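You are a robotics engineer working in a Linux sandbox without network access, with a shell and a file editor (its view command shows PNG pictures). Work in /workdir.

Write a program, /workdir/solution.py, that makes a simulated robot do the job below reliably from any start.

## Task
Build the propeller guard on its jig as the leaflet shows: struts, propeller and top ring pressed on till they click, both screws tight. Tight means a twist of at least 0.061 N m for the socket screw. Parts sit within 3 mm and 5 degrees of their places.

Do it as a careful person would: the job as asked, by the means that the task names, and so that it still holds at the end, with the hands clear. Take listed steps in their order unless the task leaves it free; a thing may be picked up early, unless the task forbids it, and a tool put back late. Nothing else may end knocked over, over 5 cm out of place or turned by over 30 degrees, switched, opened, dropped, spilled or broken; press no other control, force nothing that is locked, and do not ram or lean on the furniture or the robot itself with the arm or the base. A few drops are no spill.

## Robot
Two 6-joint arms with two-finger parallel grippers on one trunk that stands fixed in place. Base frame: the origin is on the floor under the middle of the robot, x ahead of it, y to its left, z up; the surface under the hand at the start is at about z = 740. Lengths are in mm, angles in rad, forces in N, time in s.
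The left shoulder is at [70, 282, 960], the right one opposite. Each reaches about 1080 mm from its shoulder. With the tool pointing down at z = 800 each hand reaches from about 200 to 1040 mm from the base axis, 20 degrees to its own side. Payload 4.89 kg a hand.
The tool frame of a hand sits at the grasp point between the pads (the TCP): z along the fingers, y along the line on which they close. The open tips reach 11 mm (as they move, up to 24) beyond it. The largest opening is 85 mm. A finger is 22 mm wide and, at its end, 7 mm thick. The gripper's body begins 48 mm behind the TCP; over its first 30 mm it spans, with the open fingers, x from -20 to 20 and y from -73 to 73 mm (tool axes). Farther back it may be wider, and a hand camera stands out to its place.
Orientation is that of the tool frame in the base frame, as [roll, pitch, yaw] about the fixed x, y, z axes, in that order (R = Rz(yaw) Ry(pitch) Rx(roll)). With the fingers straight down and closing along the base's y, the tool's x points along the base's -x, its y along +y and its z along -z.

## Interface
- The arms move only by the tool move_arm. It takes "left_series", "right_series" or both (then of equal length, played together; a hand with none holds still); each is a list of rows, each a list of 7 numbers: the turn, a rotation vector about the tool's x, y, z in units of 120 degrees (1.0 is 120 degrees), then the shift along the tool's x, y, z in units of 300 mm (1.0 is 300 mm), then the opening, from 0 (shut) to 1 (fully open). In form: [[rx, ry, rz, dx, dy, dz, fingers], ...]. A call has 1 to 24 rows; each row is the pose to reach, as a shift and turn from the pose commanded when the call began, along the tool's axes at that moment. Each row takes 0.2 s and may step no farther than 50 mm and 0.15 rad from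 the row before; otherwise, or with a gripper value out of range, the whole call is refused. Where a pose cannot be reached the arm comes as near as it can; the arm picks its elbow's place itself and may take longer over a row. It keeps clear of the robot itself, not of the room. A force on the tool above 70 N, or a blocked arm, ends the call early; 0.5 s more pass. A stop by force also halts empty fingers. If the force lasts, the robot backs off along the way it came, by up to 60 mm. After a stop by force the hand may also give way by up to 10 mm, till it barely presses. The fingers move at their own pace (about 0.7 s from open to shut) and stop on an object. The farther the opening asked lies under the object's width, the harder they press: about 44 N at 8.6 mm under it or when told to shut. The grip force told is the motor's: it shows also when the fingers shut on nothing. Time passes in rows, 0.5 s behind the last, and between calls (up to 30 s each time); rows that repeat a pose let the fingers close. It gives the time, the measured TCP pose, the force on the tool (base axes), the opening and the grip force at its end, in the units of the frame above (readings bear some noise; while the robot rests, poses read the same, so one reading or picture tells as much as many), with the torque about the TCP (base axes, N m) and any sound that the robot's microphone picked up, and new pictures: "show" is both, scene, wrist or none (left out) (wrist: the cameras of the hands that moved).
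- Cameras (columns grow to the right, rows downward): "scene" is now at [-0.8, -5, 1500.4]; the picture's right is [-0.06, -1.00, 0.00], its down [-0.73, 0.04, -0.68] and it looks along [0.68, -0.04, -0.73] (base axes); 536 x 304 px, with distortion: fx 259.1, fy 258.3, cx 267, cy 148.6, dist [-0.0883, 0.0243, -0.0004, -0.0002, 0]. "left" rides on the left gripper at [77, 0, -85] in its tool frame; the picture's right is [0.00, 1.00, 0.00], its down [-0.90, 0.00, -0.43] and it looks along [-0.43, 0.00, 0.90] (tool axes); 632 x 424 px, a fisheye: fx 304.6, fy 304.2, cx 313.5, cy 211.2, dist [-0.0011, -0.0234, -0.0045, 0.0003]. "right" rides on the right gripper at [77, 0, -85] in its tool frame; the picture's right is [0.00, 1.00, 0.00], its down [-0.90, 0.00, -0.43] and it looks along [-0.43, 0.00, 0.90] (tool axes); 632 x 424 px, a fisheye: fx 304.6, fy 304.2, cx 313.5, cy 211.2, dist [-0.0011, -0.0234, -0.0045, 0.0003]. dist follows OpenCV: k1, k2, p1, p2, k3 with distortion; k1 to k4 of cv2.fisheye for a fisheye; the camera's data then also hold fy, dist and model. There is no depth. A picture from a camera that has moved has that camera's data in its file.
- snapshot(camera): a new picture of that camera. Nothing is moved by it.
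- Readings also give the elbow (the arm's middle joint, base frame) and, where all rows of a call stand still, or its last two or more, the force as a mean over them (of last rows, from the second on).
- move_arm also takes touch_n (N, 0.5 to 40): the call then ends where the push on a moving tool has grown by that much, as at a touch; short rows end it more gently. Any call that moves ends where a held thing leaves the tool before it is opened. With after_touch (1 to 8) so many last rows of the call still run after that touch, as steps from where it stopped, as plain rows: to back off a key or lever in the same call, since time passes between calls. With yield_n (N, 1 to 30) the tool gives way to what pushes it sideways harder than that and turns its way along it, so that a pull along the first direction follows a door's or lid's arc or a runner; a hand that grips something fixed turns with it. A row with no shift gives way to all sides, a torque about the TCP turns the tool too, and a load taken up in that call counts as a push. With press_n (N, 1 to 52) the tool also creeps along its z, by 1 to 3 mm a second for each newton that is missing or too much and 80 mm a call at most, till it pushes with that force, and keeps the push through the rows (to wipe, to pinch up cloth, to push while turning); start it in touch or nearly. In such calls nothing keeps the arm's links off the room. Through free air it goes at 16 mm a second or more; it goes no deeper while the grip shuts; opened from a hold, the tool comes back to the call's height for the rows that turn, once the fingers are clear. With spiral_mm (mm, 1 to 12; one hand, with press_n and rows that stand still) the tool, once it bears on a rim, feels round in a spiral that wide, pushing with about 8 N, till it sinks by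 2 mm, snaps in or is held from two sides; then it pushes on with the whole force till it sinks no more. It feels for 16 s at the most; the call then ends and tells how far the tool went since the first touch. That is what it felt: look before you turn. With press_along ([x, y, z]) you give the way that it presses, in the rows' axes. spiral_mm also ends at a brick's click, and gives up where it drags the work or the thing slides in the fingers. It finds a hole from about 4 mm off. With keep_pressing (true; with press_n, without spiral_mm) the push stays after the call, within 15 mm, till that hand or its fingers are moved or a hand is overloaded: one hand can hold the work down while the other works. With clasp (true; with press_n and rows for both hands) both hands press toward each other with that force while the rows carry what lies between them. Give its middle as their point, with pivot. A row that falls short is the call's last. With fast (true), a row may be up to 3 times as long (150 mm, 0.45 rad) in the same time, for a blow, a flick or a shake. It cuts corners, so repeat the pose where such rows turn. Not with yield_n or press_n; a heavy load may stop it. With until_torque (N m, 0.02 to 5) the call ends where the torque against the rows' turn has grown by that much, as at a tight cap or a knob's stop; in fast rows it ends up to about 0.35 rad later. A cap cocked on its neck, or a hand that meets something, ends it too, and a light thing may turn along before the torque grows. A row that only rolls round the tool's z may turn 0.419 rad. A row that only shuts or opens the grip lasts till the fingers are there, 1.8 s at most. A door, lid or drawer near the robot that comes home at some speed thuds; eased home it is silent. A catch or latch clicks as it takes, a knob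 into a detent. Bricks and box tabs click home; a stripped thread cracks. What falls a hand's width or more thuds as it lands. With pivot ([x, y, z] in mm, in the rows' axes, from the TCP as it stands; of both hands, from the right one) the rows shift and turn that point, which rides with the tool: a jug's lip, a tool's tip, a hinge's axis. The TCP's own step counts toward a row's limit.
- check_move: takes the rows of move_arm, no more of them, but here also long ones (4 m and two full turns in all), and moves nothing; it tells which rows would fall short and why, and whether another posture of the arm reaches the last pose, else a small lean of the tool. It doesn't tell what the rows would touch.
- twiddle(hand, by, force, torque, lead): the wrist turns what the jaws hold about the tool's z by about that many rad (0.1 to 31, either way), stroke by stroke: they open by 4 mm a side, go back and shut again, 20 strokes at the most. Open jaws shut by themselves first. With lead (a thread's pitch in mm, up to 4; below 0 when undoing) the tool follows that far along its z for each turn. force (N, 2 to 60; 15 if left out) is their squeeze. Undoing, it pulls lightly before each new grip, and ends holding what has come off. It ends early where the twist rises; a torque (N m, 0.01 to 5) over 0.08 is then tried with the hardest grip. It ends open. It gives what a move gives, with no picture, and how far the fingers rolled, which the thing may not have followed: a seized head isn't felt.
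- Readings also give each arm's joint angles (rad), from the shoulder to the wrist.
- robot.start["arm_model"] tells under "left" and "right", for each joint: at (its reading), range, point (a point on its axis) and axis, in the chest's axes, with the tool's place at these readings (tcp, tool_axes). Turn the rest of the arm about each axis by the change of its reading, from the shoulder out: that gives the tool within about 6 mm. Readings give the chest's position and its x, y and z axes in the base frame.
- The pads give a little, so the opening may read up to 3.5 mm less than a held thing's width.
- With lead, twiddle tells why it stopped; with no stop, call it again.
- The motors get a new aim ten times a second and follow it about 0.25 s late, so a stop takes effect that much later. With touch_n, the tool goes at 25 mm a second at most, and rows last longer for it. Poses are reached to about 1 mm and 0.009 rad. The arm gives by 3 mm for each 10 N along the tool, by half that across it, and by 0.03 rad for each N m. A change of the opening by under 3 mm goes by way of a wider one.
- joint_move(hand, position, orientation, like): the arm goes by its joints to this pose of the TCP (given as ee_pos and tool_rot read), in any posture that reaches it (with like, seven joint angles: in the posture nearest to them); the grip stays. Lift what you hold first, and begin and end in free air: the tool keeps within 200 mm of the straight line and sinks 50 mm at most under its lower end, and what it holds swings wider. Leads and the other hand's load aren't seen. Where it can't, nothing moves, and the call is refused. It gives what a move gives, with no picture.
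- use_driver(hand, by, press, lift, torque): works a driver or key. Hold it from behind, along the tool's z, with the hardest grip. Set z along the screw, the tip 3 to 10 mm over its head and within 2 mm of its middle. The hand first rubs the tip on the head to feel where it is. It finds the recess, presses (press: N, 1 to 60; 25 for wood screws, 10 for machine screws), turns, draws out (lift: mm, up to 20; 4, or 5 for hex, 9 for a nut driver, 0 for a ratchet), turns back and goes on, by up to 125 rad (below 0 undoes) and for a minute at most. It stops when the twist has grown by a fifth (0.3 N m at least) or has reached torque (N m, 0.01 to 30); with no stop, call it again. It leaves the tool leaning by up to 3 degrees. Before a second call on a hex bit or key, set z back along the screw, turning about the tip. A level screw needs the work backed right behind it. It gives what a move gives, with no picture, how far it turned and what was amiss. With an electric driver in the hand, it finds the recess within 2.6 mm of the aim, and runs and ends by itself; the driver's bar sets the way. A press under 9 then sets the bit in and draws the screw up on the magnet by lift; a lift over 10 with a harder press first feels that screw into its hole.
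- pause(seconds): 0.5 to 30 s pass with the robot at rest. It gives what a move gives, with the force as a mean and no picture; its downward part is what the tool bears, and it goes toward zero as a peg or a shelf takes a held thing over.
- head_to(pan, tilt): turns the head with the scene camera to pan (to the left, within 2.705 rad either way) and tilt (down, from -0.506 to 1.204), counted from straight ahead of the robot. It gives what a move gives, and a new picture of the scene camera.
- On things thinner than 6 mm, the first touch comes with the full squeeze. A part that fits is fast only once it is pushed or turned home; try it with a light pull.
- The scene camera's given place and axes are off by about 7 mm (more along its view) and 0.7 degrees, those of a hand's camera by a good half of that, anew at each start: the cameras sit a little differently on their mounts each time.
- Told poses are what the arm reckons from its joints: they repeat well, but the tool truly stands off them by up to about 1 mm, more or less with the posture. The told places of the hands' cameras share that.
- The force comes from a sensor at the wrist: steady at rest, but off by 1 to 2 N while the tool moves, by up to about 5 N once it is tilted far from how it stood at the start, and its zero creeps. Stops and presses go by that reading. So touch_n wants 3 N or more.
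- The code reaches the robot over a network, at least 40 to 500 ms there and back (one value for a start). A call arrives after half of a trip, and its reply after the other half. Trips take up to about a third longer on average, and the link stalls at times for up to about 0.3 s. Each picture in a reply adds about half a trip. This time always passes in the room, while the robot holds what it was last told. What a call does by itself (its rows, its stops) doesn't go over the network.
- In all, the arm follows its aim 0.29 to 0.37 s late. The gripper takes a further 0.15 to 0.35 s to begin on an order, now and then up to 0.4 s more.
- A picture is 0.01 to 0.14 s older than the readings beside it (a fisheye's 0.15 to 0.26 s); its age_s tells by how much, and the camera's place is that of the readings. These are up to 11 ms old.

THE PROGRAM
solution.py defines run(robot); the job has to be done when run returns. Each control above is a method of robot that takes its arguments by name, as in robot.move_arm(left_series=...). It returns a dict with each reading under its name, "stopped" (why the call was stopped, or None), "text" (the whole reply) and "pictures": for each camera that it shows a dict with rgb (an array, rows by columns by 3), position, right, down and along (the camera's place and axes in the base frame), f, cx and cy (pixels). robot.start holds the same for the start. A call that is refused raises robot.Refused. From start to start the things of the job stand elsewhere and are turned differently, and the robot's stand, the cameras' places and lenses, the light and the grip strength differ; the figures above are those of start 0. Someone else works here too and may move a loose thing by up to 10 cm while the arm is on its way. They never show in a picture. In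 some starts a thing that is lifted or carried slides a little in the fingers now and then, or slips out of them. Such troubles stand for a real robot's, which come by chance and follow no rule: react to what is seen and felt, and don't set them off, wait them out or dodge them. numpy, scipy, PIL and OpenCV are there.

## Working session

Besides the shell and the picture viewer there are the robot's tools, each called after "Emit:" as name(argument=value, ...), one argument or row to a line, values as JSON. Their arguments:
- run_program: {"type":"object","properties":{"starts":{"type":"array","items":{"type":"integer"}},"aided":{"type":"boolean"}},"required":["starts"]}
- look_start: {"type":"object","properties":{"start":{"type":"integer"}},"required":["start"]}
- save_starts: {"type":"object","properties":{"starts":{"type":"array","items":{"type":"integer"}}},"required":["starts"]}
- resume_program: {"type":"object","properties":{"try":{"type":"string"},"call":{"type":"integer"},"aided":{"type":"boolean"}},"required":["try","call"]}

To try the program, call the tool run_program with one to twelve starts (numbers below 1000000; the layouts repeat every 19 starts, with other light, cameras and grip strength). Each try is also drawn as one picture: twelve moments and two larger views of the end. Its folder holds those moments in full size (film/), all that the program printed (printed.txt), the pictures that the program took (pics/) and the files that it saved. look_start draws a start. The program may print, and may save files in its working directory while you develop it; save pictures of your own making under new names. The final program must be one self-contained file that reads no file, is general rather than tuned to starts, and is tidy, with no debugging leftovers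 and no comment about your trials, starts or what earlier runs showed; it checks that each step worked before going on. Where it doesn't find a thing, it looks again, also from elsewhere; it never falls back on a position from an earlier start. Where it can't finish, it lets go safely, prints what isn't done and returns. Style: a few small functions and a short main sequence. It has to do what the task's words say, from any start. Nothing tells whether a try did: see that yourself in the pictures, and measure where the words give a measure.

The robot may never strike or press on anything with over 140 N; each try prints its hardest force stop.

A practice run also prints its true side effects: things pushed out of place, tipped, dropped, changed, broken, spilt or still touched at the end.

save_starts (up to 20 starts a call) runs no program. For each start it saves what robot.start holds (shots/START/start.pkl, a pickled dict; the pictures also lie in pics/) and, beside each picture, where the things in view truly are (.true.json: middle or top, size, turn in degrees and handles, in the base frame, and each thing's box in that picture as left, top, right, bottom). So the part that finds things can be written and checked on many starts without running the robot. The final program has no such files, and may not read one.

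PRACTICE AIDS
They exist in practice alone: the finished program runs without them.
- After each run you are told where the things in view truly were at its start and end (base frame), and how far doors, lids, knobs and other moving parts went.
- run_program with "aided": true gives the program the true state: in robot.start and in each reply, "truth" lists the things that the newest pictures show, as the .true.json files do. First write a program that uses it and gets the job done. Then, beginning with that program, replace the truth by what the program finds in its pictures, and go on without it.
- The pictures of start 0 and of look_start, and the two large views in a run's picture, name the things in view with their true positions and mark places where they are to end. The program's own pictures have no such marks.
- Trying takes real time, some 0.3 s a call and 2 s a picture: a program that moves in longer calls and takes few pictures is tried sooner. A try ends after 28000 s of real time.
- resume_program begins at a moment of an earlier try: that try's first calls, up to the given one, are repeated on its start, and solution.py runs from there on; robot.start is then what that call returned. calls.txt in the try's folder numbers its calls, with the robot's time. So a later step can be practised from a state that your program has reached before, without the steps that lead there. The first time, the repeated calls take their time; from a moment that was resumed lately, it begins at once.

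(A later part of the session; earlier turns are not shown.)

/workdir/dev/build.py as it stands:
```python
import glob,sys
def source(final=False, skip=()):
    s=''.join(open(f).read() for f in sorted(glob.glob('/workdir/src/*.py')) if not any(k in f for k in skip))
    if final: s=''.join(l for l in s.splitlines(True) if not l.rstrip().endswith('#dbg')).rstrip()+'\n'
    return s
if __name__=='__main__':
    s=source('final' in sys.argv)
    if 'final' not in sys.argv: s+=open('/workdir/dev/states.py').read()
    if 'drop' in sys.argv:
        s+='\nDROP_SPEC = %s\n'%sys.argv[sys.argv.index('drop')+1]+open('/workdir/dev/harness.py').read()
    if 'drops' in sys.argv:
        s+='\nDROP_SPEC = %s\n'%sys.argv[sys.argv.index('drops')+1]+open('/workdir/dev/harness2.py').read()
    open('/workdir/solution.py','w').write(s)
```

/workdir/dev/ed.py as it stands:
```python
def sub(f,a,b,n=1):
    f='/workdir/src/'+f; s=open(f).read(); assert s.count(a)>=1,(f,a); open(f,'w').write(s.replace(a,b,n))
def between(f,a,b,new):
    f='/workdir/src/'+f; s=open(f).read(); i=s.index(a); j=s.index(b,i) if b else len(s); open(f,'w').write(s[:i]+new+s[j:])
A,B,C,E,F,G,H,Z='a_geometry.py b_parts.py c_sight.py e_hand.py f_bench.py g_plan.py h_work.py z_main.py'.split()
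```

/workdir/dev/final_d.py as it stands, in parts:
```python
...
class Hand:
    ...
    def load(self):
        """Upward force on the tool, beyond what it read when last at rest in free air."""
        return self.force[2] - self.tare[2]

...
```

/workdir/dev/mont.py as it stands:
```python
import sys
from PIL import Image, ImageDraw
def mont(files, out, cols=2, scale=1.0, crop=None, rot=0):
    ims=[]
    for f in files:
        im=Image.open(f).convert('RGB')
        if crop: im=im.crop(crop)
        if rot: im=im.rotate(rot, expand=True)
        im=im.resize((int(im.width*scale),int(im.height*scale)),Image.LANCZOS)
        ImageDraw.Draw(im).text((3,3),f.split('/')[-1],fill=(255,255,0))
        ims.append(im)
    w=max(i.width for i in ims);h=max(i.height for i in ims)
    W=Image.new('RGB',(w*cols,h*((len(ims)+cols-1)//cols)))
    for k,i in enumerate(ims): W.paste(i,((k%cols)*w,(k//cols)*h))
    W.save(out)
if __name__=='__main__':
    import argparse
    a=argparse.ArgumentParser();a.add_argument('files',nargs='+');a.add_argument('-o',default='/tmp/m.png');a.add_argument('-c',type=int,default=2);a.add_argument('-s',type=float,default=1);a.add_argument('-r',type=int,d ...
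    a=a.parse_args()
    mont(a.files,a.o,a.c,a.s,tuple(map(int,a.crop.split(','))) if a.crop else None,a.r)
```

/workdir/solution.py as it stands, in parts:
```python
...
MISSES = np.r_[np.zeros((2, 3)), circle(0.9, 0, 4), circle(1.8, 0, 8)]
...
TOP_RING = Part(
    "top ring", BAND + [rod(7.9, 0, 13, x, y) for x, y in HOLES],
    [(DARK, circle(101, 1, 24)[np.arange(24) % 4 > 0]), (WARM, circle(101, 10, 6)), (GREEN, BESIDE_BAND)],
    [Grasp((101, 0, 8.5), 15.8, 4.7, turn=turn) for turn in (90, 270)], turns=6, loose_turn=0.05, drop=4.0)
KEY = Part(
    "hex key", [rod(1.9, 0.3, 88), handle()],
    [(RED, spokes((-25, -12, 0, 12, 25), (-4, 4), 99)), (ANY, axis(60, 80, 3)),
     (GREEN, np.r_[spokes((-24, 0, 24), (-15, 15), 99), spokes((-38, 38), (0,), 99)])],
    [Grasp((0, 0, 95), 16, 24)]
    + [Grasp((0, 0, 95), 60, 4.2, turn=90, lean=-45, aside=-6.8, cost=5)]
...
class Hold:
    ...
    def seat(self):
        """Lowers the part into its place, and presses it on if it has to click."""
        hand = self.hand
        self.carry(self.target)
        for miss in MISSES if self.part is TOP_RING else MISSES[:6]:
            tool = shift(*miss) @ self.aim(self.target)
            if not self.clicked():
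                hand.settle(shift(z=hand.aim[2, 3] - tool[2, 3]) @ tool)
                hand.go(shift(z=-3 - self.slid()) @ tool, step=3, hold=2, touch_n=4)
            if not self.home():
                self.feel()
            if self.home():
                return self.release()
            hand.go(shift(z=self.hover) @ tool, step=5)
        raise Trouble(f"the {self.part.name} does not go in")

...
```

```bash
cd /workdir; cat runs/058_start1085/printed.txt | head; sed -n 470,585p runs/058_start1085/calls.txt | cut -c1-170; ls runs/058_start1085/pics | grep png | tail -42 | tr '\n' ' '; grep -n "MISSES =" -A3 src/*.py; grep -n "^KEY = " -A12 src/b_parts.py
```

```text
Trying again: the hex key does not go in
470 1291.7 s move_arm
471 1293.5 s move_arm
472 1295.7 s move_arm
473 1298.3 s move_arm
474 1300.4 s move_arm
475 1301.9 s move_arm
476 1303.7 s move_arm
477 1305.9 s move_arm
478 1308.4 s move_arm
479 1310.7 s move_arm
480 1312.1 s move_arm
481 1314.0 s move_arm
482 1316.2 s move_arm
483 1318.7 s move_arm
484 1321.0 s move_arm
485 1322.4 s move_arm
486 1324.1 s move_arm
487 1326.3 s move_arm
488 1328.8 s move_arm
489 1330.8 s move_arm
490 1332.3 s move_arm
491 1333.9 s move_arm
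492 1336.2 s move_arm
493 1338.7 s move_arm
494 1340.8 s move_arm
495 1342.2 s move_arm
496 1343.9 s move_arm
497 1344.9 s move_arm
498 1346.1 s move_arm
499 1347.2 s move_arm
500 1348.4 s move_arm
501 1350.7 s move_arm
502 1352.4 s move_arm
503 1355.1 s move_arm
504 1357.3 s move_arm
505 1358.8 s move_arm
506 1359.8 s move_arm
507 1360.8 s move_arm
508 1363.0 s move_arm
509 1364.1 s move_arm
510 1365.8 s move_arm
511 1370.2 s move_arm
512 1371.2 s move_arm
513 1373.4 s move_arm
514 1378.2 s move_arm
515 1381.3 s move_arm
516 1382.6 s move_arm
517 1384.8 s move_arm
518 1390.1 s move_arm
519 1394.8 s move_arm
520 1404.8 s move_arm
521 1407.2 s move_arm
522 1408.8 s move_arm
523 1411.1 s move_arm
524 1414.0 s move_arm
525 1416.3 s move_arm
526 1418.7 s move_arm
527 1420.1 s move_arm
528 1421.3 s move_arm
529 1422.7 s move_arm
530 1425.0 s move_arm
531 1426.0 s move_arm
532 1428.2 s move_arm
533 1432.7 s move_arm
534 1437.4 s move_arm
535 1438.6 s move_arm
536 1441.5 s move_arm
537 1443.7 s move_arm
538 1446.2 s move_arm
539 1448.5 s move_arm
540 1450.8 s move_arm
541 1452.2 s move_arm
542 1453.4 s move_arm
543 1454.4 s move_arm
544 1456.3 s move_arm
545 1458.5 s move_arm
546 1463.2 s move_arm
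547 1464.8 s move_arm
548 1468.0 s move_arm
549 1469.0 s move_arm
550 1474.2 s move_arm
551 1475.2 s move_arm
552 1477.5 s move_arm
553 1482.2 s move_arm
554 1485.7 s move_arm
555 1491.0 s move_arm
556 1492.0 s move_arm
557 1494.2 s move_arm
558 1496.3 s move_arm
559 1498.6 s move_arm
560 1500.8 s move_arm
561 1502.2 s move_arm
562 1504.1 s move_arm
563 1505.1 s move_arm
564 1507.3 s move_arm
565 1508.3 s move_arm
566 1510.0 s move_arm
567 1512.2 s move_arm
568 1514.8 s move_arm
569 1516.7 s move_arm
570 1520.5 s move_arm
571 1522.9 s move_arm
572 1524.3 s move_arm
573 1525.3 s move_arm
574 1526.3 s move_arm
575 1527.8 s move_arm
576 1532.0 s move_arm
577 1533.0 s move_arm
578 1535.7 s move_arm
579 1536.7 s move_arm
580 1538.9 s move_arm
581 1543.7 s move_arm
582 1547.3 s move_arm
583 1552.6 s move_arm
584 1553.8 s move_arm
585 1556.0 s move_arm
456_right.png 464_right.png 471_right.png 479_right.png 486_right.png 494_right.png 501_right.png 511_right.png 523_right.png 526_right.png 528_right.png 531_right.png 533_right.png 536_right.png 538_right.png 542_right.png 544_right.png 547_right.png 549_right.png 552_right.png 570_right.png 571_right.png 574_right.png 576_right.png 581_right.png 590_right.png 591_right.png 595_right.png 603_right.png 604_right.png 611_left.png 612_left.png 616_left.png 626_left.png 639_right.png 640_right.png 645_right.png 655_right.png 658_right.png 660_right.png 667_right.png 668_right.png src/b_parts.py:7:MISSES = np.r_[np.zeros((2, 3)), circle(0.9, 0, 4), circle(1.8, 0, 8)]
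src/b_parts.py-8-
src/b_parts.py-9-
src/b_parts.py-10-def fingertip(opening):
194:KEY = Part(
195-    "hex key", [rod(1.9, 0.3, 88), handle()],
196-    [(RED, spokes((-25, -12, 0, 12, 25), (-4, 4), 99)), (ANY, axis(60, 80, 3)),
197-     (GREEN, np.r_[spokes((-24, 0, 24), (-15, 15), 99), spokes((-38, 38), (0,), 99)])],
198-    [Grasp((0, 0, 95), 16, 24)]
199-    + [Grasp((0, 0, 95), 60, 4.2, turn=90, lean=-45, aside=-6.8, cost=5)]
200-    + [Grasp((0, 0, 95), 60, 5, turn=90, lean=lean, exact=False) for lean in (90, -90)]
201-    + [Grasp((19, 0, 95), 16, 5, turn=90, lean=lean, skew=90, exact=False, cost=3) for lean in (90, -90, 115, -65)]
202-    + [Grasp((0, 0, z), 4.3, 3, turn=90, lean=lean, aside=aside, exact=False, cost=2)
203-       for z, lean, aside in ((65, 135, -8), (65, 90, 0), (65, -90, 0), (35, 90, 0), (35, -90, 0))]
204-    + [Grasp((0, 0, 20), 4.3, 12, turn=turn, lean=lean, exact=False, cost=9)
205-       for turn in (0, 60, 120) for lean in (180, 150)],
206-    rests=[shift(z=5)], fallen=[lying(8, 95, 86.5), lying(8, 95, 180)], turns=2, wobble=0.003, drop=3.0, dark=False)
```

View /workdir/runs/058_start1085/film.png

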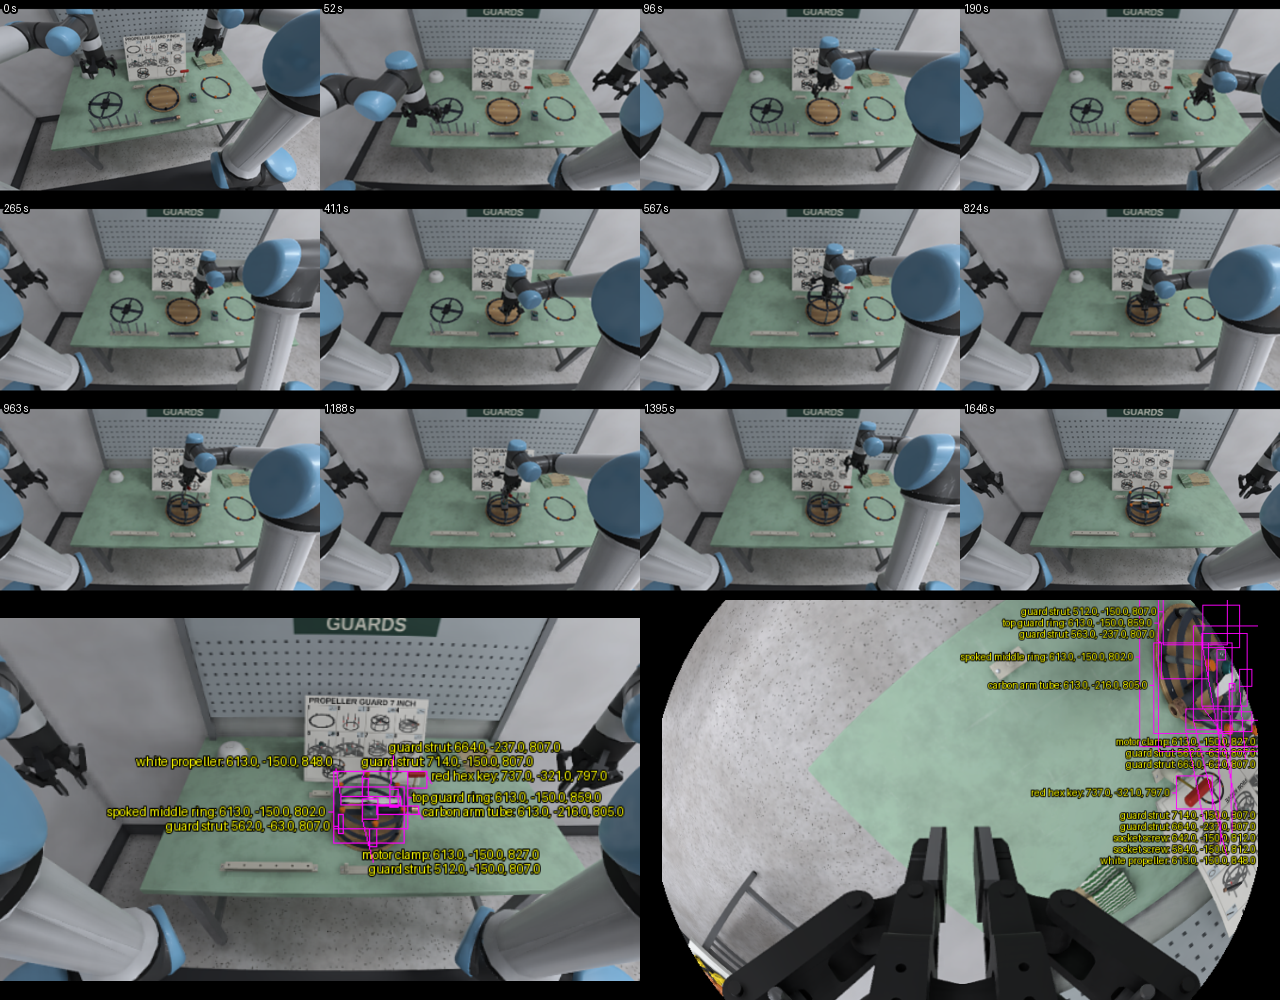

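```bash
cd /workdir/runs/058_start1085/pics && python - <<'E'
import json,numpy as np
for k in (494,501,511,523,526,528,531,533,536,538,542,544,547,549,552,570,571,574,576,581,590,591,595,603,604):
    d=json.load(open('%03d_right.json'%k)); print(k,np.round(d['position'],1),np.round(d['along'],3))
E
python /workdir/dev/mont.py 523_right.png 526_right.png 528_right.png 531_right.png 536_right.png 542_right.png 552_right.png 570_right.png 576_right.png 581_right.png 595_right.png 603_right.png -c 4 -s 1.2 --crop 190,120,440,400; ls -la /tmp/m.png
```

```text
494 [ 658.4 -172.2 1015.3] [-0.414  0.126 -0.902]
501 [ 658.2 -172.6 1016.1] [-0.407  0.127 -0.905]
511 [ 658.6 -172.4 1016.4] [-0.41   0.123 -0.904]
523 [ 735.5 -248.5  976.8] [-0.008 -0.426 -0.905]
526 [ 735.1 -248.8  964. ] [-0.007 -0.424 -0.906]
528 [ 735.2 -248.5  977. ] [-0.012 -0.425 -0.905]
531 [ 734.9 -248.9  964.2] [-0.009 -0.43  -0.903]
533 [ 736.  -248.5  976.6] [-0.009 -0.422 -0.906]
536 [ 736.1 -249.3  962.2] [-0.005 -0.42  -0.908]
538 [ 735.4 -248.8  977.5] [-0.005 -0.428 -0.904]
542 [ 735.5 -247.1  962.7] [-0.006 -0.428 -0.904]
544 [ 735.7 -247.6  976.8] [-0.01  -0.428 -0.904]
547 [ 734.4 -248.5  965.6] [-0.014 -0.428 -0.904]
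549 [ 735.6 -248.6  976.7] [-0.007 -0.428 -0.904]
552 [ 734.8 -250.   964. ] [-0.004 -0.423 -0.906]
570 [ 683.1 -382.  1017.1] [ 0.28   0.324 -0.904]
571 [ 689.  -261.9 1017. ] [ 0.249 -0.347 -0.904]
574 [ 793.1 -275.3 1040. ] [-0.332 -0.269 -0.904]
576 [ 788.  -379.3 1039.3] [-0.305  0.309 -0.901]
581 [ 758.8 -244.2  969.6] [-0.178 -0.447 -0.877]
590 [ 673.7 -266.5 1085.1] [ 0.28  -0.326 -0.903]
591 [ 666.9 -376.3 1084.9] [ 0.318  0.292 -0.902]
595 [ 737.4 -247.5  939.9] [-0.013 -0.435 -0.9  ]
603 [ 691.1 -261.1  990.2] [ 0.247 -0.352 -0.903]
604 [ 684.9 -381.5  990.2] [ 0.285  0.324 -0.902]
-rw-r--r-- 1 agent agent 1485888 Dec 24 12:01 /tmp/m.png
```

View /tmp/m.png

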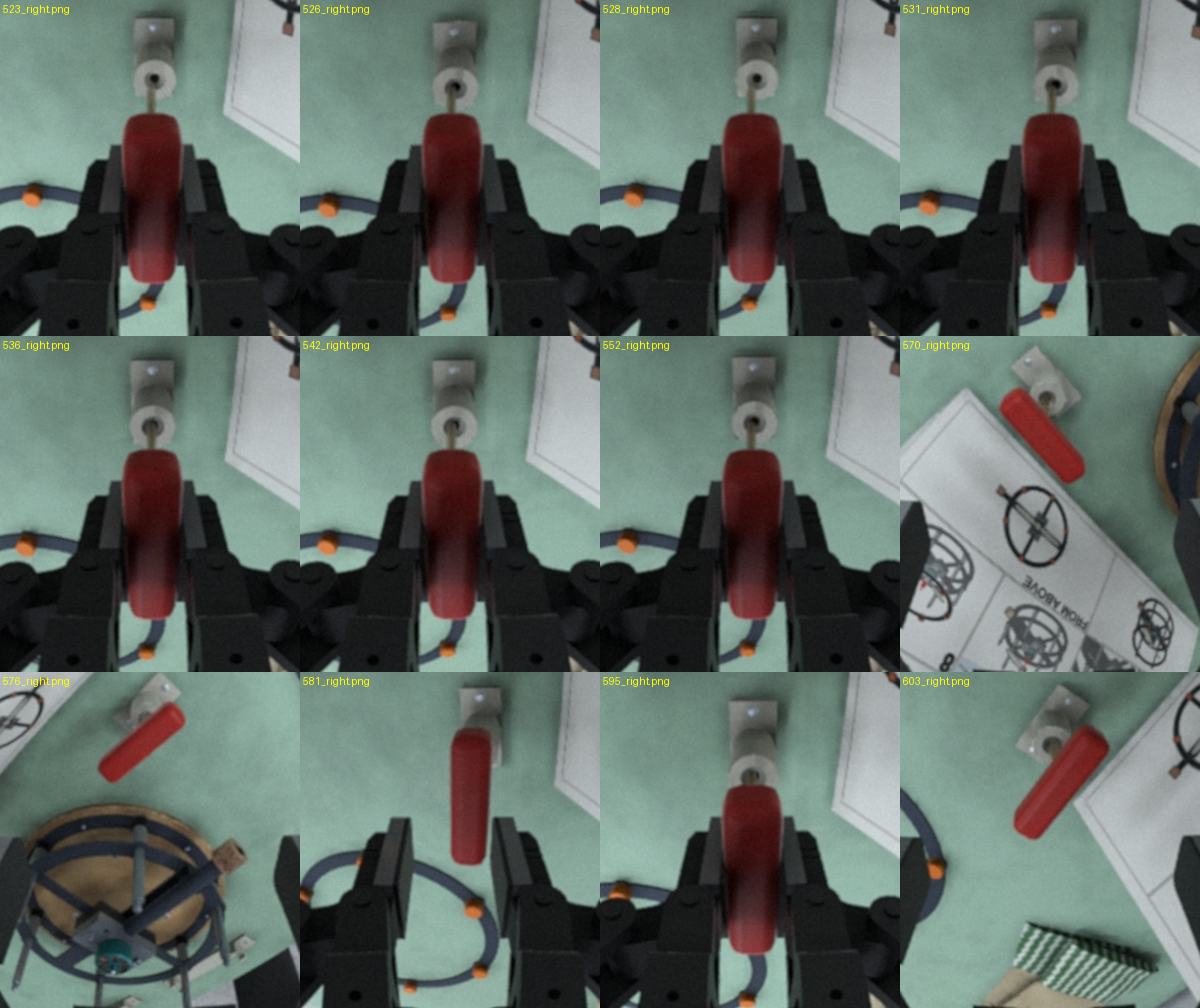

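```bash
cd /workdir/dev && cat > /tmp/e.py <<'E'
from ed import *
sub(H,"for miss in MISSES if self.part is TOP_RING else MISSES[:6]:","for miss in MISSES if self.part in (KEY, TOP_RING) else MISSES[:6]:")
E
python - < /tmp/e.py; python build.py final; cd ..; wc -l solution.py; sed -n 1,300p solution.py
```

```text
1690 solution.py
"""Builds the propeller guard on its jig. Lengths are in mm; poses are 4 x 4 matrices in the base frame."""
from contextlib import suppress
from copy import copy
from dataclasses import dataclass, field, replace
from functools import cache
from itertools import product, takewhile

import cv2
import numpy as np
from numpy.linalg import inv, norm
from scipy.ndimage import gaussian_filter
from scipy.spatial.transform import Rotation

TABLE = 740.0
CLEAR, LOW, HIGH = TABLE + 145, TABLE + 165, TABLE + 260  # what is carried stays over CLEAR, the TCP over LOW
CELL = 2.0
STROKE = np.radians(300)
TRIES = 5
TIGHT = 0.12  # N m; twice the least that counts, for the noise of the sensor
FINE, WIDE = (6, 4, 3, 2), (14, 9, 6, 4, 3, 2)  # pixels within which edges are sought, round by round
GIVE = 0.4  # mm by which the arm gives for each newton along the tool
DOWN = np.diag([-1.0, 1.0, -1.0, 1.0])


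class Trouble(Exception):
    """A step did not work out, but may be tried again."""


class Hopeless(Exception):
    """A step cannot be done."""


# ---------------------------------------------------------------- poses and shapes

def frame(place=(0, 0, 0), turn=(0, 0, 0)):
    pose = np.eye(4)
    pose[:3, :3] = Rotation.from_rotvec(turn).as_matrix()
    pose[:3, 3] = place
    return pose


def shift(x=0.0, y=0.0, z=0.0):
    return frame((x, y, z))


def spin(angle):
    return frame(turn=(0, 0, angle))


def raised(pose, height):
    return shift(z=max(height - pose[2, 3], 0.0)) @ pose


def turn_of(pose):
    return Rotation.from_matrix(pose[:3, :3]).as_rotvec()


def tilt_of(pose):
    return np.arccos(np.clip(pose[2, 2], -1, 1))


def rolled_level(pose):
    """The pose, turned about its own z till its x is level."""
    return pose @ spin(np.arctan2(-pose[2, 0], pose[2, 1]))


def apply(pose, points):
    return np.asarray(points) @ pose[:3, :3].T + pose[:3, 3]


def circle(radius, z, count, x=0.0, y=0.0):
    angles = np.arange(count) * 2 * np.pi / count
    return np.c_[x + radius * np.cos(angles), y + radius * np.sin(angles), np.full(count, z)]


def rod(radius, z0, z1, x=0.0, y=0.0, top=None):
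    return np.r_[circle(radius, z0, 24, x, y), circle(top or radius, z1, 24, x, y)]


def box(x0, x1, y0, y1, z0, z1):
    return np.array(list(product((x0, x1), (y0, y1), (z0, z1))), float)


def hoop(thickness):
    """A flat guard ring, as convex pieces."""
    rims = np.stack([circle(r, z, 60) for r in (94, 108) for z in (0, thickness)], 1)
    return list(np.concatenate([rims, np.roll(rims, 1, 0)], 1))


# ---------------------------------------------------------------- the parts and the hand

GREEN, ANY, METAL, DARK, GREY, PALE, WARM, TEAL, RED = range(9)
HOLES = circle(101, 0, 6)[:, :2]
MISSES = np.r_[np.zeros((2, 3)), circle(0.9, 0, 4), circle(1.8, 0, 8)]


def fingertip(opening):
    """How far the fingertips reach beyond the TCP."""
    return np.interp(opening, (20, 40, 72, 85), (24, 22, 15, 11))


def hand_boxes(shut, opened):
    """The room that the gripper takes in the tool frame while its opening lies between these two."""
    tip, near, far = fingertip(shut), shut / 2, opened / 2
    knuckle = 64 + opened / 8
    finger = [(11, far + 7, tip - 6, tip), (11, far + 12, tip - 38, tip - 6), (20, far + 22, tip - 45, tip - 38),
              (20, min(far + 34, 75), tip - 60, tip - 45), (20, knuckle, -49, min(tip - 60, -40))]
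    boxes = [box(-x, x, side * near, side * y, z0, z1) for x, y, z0, z1 in finger for side in (1, -1)]
    return boxes + [box(-20, 20, -knuckle, knuckle, -90, -48)]


@dataclass(eq=False)
class Grasp:
    """A pinch at a point of a part, `inset` behind the fingertips and `aside` from the middle of the pads.
    One that is not `exact` serves only to move the part; a `skew` one turns the part as the fingers shut."""
    point: tuple
    width: float
    inset: float
    turn: float = 0.0
    lean: float = 0.0
    aside: float = 0.0
    skew: float = 0.0
    tip: float = 0.0
    cost: float = 0.0
    exact: bool = True

    def __post_init__(self):
        turn, lean, skew, tip = np.radians((self.turn, self.lean, self.skew, self.tip))
        self.opening = min(self.width + 12 + 12 * abs(np.sin(2 * skew)), 85)
        self.tool = (shift(*self.point) @ spin(turn) @ frame(turn=(0, lean, 0)) @ spin(skew) @ frame(turn=(0, tip, 0))
                     @ DOWN @ shift(-self.aside, 0, self.inset - fingertip(self.width)))


@dataclass(eq=False)
class Part:
    """`pieces` are convex. `marks` are points with the colour that shows there. `rests` are the ways in which
    it stands or lies over the table, tipped by `wobble` or so, and `fallen` those after a fall. It looks the
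    same after 1 / `turns` of a turn. It may be let go `drop` over its seat. Of a part that mirrors the table, only
    the `face` has an outline while it stands."""
    name: str
    pieces: list
    marks: list
    grasps: list = field(default_factory=list)
    rests: list = field(default_factory=lambda: [np.eye(4)])
    fallen: list = field(default_factory=list)
    face: list = None
    turns: int = 1
    wobble: float = 0.01
    loose_turn: float = 0.01
    drop: float = 2.5
    clicks: bool = False
    dark: bool = True

    def __post_init__(self):
        self.corners = np.concatenate(self.pieces)
        self.middle = (self.corners.min(0) + self.corners.max(0)) / 2
        self.radius = norm(self.corners - self.middle, axis=1).max()

    def at(self, pose):
        return [apply(pose, piece) for piece in self.pieces]

    def span(self, pose):
        """Heights of the lowest and the highest point over the table."""
        return np.percentile(apply(pose, self.corners)[:, 2] - TABLE, (0, 100))

    def laid(self, pose, height=0.0):
        """The pose, tipped to the nearest way of resting and set down at this height over the table."""
        tilt = min((tilt_of(rest) for rest in self.rests[:1] + self.fallen), key=lambda tilt: abs(tilt - tilt_of(pose)))
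        across, middle = np.cross((0, 0, 1), pose[:3, 2]), apply(pose, self.middle)
        pose = frame(middle, across * (tilt - tilt_of(pose)) / max(norm(across), 1e-6)) @ shift(*-middle) @ pose
        return shift(z=height - self.span(pose)[0]) @ pose


def lying(height, middle, lean=90.0):
    """Rest of a part on its side, with the point `middle` of its axis at this height."""
    return frame((0, 0, height), (np.radians(lean), 0, 0)) @ shift(z=-middle)


def axis(z0, z1, count):
    return np.linspace((0, 0, z0), (0, 0, z1), count)


def sleeve(radius, z0, z1, count):
    return np.concatenate([circle(radius, z, 8) for z in np.linspace(z0, z1, count)])


def spokes(xs, ys, z):
    return np.array([(x, y, z) for x in xs for y in ys], float)


def blades():
    stations = ((9, 5.3), (18, 6.6), (30, 9.4), (45, 9.8), (60, 8.6), (75, 6.5), (85, 3.7), (89, 0.9))
    cuts = [[(r, half * np.cos(0.4 - r / 318), 5 + half * np.sin(0.4 - r / 318) + skin)
             for half in (-chord, chord) for skin in (-0.6, 0.6)] for r, chord in stations]
    return [np.array(a + b) * (side, side, 1) for a, b in zip(cuts, cuts[1:]) for side in (1, -1)]


def handle():
    corner = np.concatenate([circle(5 * np.cos(a), 5 * np.sin(a), 8) for a in np.linspace(-1.57, 1.57, 5)])
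    return np.concatenate([corner + point for point in box(-25.6, 25.6, -2.7, 2.7, 91.6, 97.4)])


BAND = hoop(2.5) + [rod(9.5, 0, 2.5, x, y) for x, y in HOLES]
BESIDE_BAND = np.r_[circle(86, 1, 18), circle(117, 1, 18)]
LOWER_RING = Part(
    "lower ring", BAND + [rod(8, 0, 11.7, x, y) for x, y in HOLES],
    [(DARK, circle(101, 1, 24)), (WARM, np.r_[circle(84, 0, 18), circle(40, 0, 6)]), (GREEN, circle(128, -8, 18))],
    rests=[shift(z=8.5)], turns=72)
STRUT = Part(
    "strut", [rod(4, 0, 8), rod(6.5, 8, 39), rod(4.5, 39, 101), rod(3, 101, 108), rod(3, 108, 110, top=2)],
    [(GREY, axis(3, 56, 6)), (GREY, axis(64, 107, 5)), (GREY, axis(11, 105, 2))]
    + [(GREEN, axis(20, 100, 5) + (x, 0, 0)) for x in (-13, 13)],
    [Grasp((0, 0, 70), 9, 14, lean=lean, cost=abs(lean) / 15) for lean in (0, 15, -15)]
    + [Grasp((0, 0, z), 9 if z > 39 else 13, 3.3, lean=-45, aside=-7.7, cost=5) for z in (30, 55, 70, 85)]
    + [Grasp((0, 0, z), 9 if z > 39 else 13, 2.5, lean=side + lean, aside=-lean / 5.5, exact=False,
             cost=abs(z - 50) / 20 + lean / 15) for z in (20, 52, 70, 90) for side in (90, -90) for lean in (0, 30)],
    rests=[shift(z=7)], fallen=[lying(5.6, 55, 91.5)], turns=24, clicks=True, dark=False)
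MIDDLE_RING = Part(
    "middle ring", BAND + [box(-96, 96, -6, 6, 0, 2.5), box(-11, 11, -96, 96, 0, 2.5), box(-36, 36, -20, 20, 0, 15),
                           box(-12, 12, -107, -95, 0, 14.5)],
    [(DARK, circle(101, 1, 24)), (GREEN, BESIDE_BAND), (DARK, spokes((-28, 28), (-13, 13), 12)),
     (DARK, np.r_[spokes((-80, -60, 60, 80), (0,), 1), spokes((-7, 7), (-75, -45, 45, 75), 1)]),
     (GREEN, np.r_[spokes((-75, 75), (-13, 13), 1), spokes((-19, 19), (-70, 70), 1)])],
    [Grasp((0, 0, 9), 72, 4.3, turn=turn, lean=lean, cost=abs(lean) / 10)
     for turn in (90, 270) for lean in (0, 8, -8, 16, -16)]
    + [Grasp((x, 0, 10), 40, 4, turn=turn, lean=lean, aside=lean / 4, exact=False, cost=4 + abs(lean) / 10)
       for x in (17, -17, 25, -25) for turn in (0, 180) for lean in (0, 8, -8, 20, -20)]
    + [Grasp((0, -101, 9), 24, 4, turn=turn, lean=lean, exact=False, cost=9)
       for turn in (90, 270) for lean in (0, 15, -15)])
TUBE = Part(
    "tube", [rod(8, -85, 65), rod(12, 65, 85)],
    [(DARK, axis(-78, 58, 10)), (WARM, axis(69, 81, 3)), (GREEN, sleeve(22, -60, 60, 3)), (DARK, axis(-82, 61, 2)),
     (GREEN, axis(-91, 93, 2))],
    [Grasp((0, 0, z), 16, inset, lean=side * (90 + lean), cost=abs(lean) / 10 + (z < 0) + 2 * (inset < 5))
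     for z in (15, -15) for inset in (6.5, 3.5) for side in (1, -1) for lean in (0, 15, -15)]
    + [Grasp((0, 0, z), 24 if z > 65 else 16, 4, lean=lean, cost=abs(z) / 15, exact=False)
       for z in (50, 75, 82, -45, -60, -70, -80) for lean in (90, -90)],
    rests=[lying(10, 0, 88.5), lying(20, 0)], turns=36, wobble=0.03, drop=3.5, dark=False)
CLAMP = Part(
    "motor clamp", [box(-36, 36, -20, 20, 0, 12), rod(17.4, 12, 33), rod(2.5, 33, 42.5)],
    [(ANY, spokes((-31, -22, 22, 31), (-15, 15), 10)), (TEAL, circle(15, 28, 12)),
     (GREEN, np.r_[spokes((-44, 44), (-12, 12), 4), spokes((-26, 26), (-28, 28), 4)])],
    [Grasp((0, 0, 23), 34.8, 8.5 - abs(lean) / 6, turn=turn, lean=lean, cost=abs(lean) / 10)
     for turn in (0, 45, 90, 135) for lean in (0, 15, -15)]
    + [Grasp((0, 0, 25), 34.8, 3.5, turn=turn, lean=-45, aside=-4, exact=False, cost=4) for turn in (0, 90)]
    + [Grasp((0, 0, 26), 34.8, 6, turn=turn, lean=lean, exact=False, cost=12)
       for turn in (0, 45, 90, 135) for lean in (90, -90)]
    + [Grasp((x, 0, 7), 40, 6, lean=lean, exact=False, cost=lean / 6) for x in (18, 0) for lean in range(105, 181, 15)],
    fallen=[lying(19.5, 12, 97)], turns=2, loose_turn=0.05, dark=False)
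SCREW = Part(
    "screw", [rod(2.5, 0, 16), rod(4.25, 16, 21)],
    [(METAL, axis(4, 19, 6)), (GREEN, axis(-8, 29, 2))] + [(GREEN, sleeve(10, 2, 14, 2)[k::8]) for k in range(8)],
    [Grasp((0, 0, 18.5), 8.5, 10 - abs(lean) / 5, lean=lean, aside=aside, cost=abs(lean) / 8)
     for aside in (5, -5) for lean in (0, 12, -12, 24, -24, 36, -36)]
    + [Grasp((0, 0, 18.5), 8.5, 1, aside=5, exact=False, cost=6),
       Grasp((0, 0, 18.5), 8.5, 2.4, lean=-42, aside=-8.8, exact=False)]
    + [Grasp((0, 0, z), width, inset - less, lean=lean, aside=aside * side, skew=skew, tip=tip * side, exact=False,
             cost=9 + min(abs(skew), 45) / 15 + tip / 12 + 8 * less)
       for z, width, inset, skews in ((18.5, 8.5, 2.4, (0, 15, -15, 30, -30)), (10.5, 21, 1.8, (90,))) for skew in skews
       for aside, tip, less in ((0, 0, 0), (7, 0, 0), (7, 4, 0.6), (0, 10, 1.2),
                                (-8, 10, 0), (-9, 24, 0), (-9, 40, 0.2))
       for lean in (84, -84) for side in (1, -1)]
    + [Grasp((0, 0, 5), 5, inset, lean=84 * side, aside=aside * side, tip=tip * side, exact=False, cost=12 + tip / 6)
       for inset, aside, tip in ((1.5, -7, 0), (1.2, -8, 10), (0.9, -9, 24)) for side in (1, -1)],
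    fallen=[lying(3.5, 10.5, 84)], face=[rod(3.9, 20.8, 21)], turns=24, drop=9.0, dark=False)
PROPELLER = Part(
    "propeller", [rod(10, 0, 13.2), rod(10, 13.2, 17.2, top=4.8)] + blades(),
    [(PALE, spokes((-55, -35, 0, 35, 55), (0,), 6)), (PALE, circle(6, 8, 8)),
     (PALE, spokes((-80, -65, 65, 80), (0,), 5)), (GREEN, spokes((-70, -45, 45, 70), (-17, 17), 5)),
     (GREEN, spokes((-95, 95), (0,), 5)), (GREEN, np.r_[spokes((-8, 8), (-17, 17), 8), axis(-7, 25, 2)])],
    [Grasp((0, 0, 7), 20, inset, turn=turn, cost=5 - inset + abs(turn) / 15)
     for inset in (5, 2) for turn in (0, 18, -18)]
    + [Grasp((0, 0, 11), 20, 2, turn=turn, cost=8 + abs(turn) / 30, exact=False) for turn in (0, 30, -30, 60, -60, 90)],
    rests=[np.eye(4)] + [frame((0, 0, 12), (roll, 0, 0)) @ shift(z=-7) for roll in (-0.45, 0.45)],
    fallen=[lying(10, 8.6), lying(11, 8.6, 143), lying(8.6, 8.6, 180)],
    turns=2, wobble=0.15, loose_turn=0.1, clicks=True, dark=False)
TOP_RING = Part(
    "top ring", BAND + [rod(7.9, 0, 13, x, y) for x, y in HOLES],
    [(DARK, circle(101, 1, 24)[np.arange(24) % 4 > 0]), (WARM, circle(101, 10, 6)), (GREEN, BESIDE_BAND)],
    [Grasp((101, 0, 8.5), 15.8, 4.7, turn=turn) for turn in (90, 270)], turns=6, loose_turn=0.05, drop=4.0)
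KEY = Part(
    "hex key", [rod(1.9, 0.3, 88), handle()],
    [(RED, spokes((-25, -12, 0, 12, 25), (-4, 4), 99)), (ANY, axis(60, 80, 3)),
     (GREEN, np.r_[spokes((-24, 0, 24), (-15, 15), 99), spokes((-38, 38), (0,), 99)])],
    [Grasp((0, 0, 95), 16, 24)]
    + [Grasp((0, 0, 95), 60, 4.2, turn=90, lean=-45, aside=-6.8, cost=5)]
    + [Grasp((0, 0, 95), 60, 5, turn=90, lean=lean, exact=False) for lean in (90, -90)]
    + [Grasp((19, 0, 95), 16, 5, turn=90, lean=lean, skew=90, exact=False, cost=3) for lean in (90, -90, 115, -65)]
    + [Grasp((0, 0, z), 4.3, 3, turn=90, lean=lean, aside=aside, exact=False, cost=2)
       for z, lean, aside in ((65, 135, -8), (65, 90, 0), (65, -90, 0), (35, 90, 0), (35, -90, 0))]
    + [Grasp((0, 0, 20), 4.3, 12, turn=turn, lean=lean, exact=False, cost=9)
       for turn in (0, 60, 120) for lean in (180, 150)],
    rests=[shift(z=5)], fallen=[lying(8, 95, 86.5), lying(8, 95, 180)], turns=2, wobble=0.003, drop=3.0, dark=False)
RAKES = [Grasp((0, 0, 0), 0, 0, aside=aside, tip=tip, cost=(aside + 8) / 3)
         for aside, tip in ((-8, 0), (-8, 10), (-8, 20), (0, 0), (0, 10), (0, 20), (6, 0), (6, 10))]
SCREW_BLOB = [(1, spokes((-0.8, 0.8), (1.5, 4, 7, 10, 13), 1)), (1, spokes((-2.5, 0, 2.5), (17, 18.5, 20), 2)),
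              (0, spokes((-3.5, 3.5), (1, 4, 7, 10, 13), 0)),
              (0, np.r_[spokes((-1, 1), (-1.8,), 0), spokes((-3, 0, 3), (22.8,), 0), spokes((-5.5, 5.5), (18.5,), 0)])]
OVERTURNED_CLAMP = replace(
    CLAMP, marks=[(ANY, spokes((-31, -15, 0, 15, 31), (-15, 0, 15), 3)), (ANY, circle(14, 26, 8)), CLAMP.marks[2]],
```

```bash
cd /workdir; grep -n "^# ----" solution.py; awk '/^# -+ (the hands|hands|a hand|the hand)/{f=1} f' solution.py | sed -n 1,330p
```

```text
33:# ---------------------------------------------------------------- poses and shapes
90:# ---------------------------------------------------------------- the parts and the hand
311:# ---------------------------------------------------------------- pictures
679:# ---------------------------------------------------------------- arms
827:# ---------------------------------------------------------------- the bench and what lies on it
1156:# ---------------------------------------------------------------- choosing a grasp
1284:# ---------------------------------------------------------------- taking and placing
1571:# ---------------------------------------------------------------- the key and the top ring
1666:# ---------------------------------------------------------------- the job
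```

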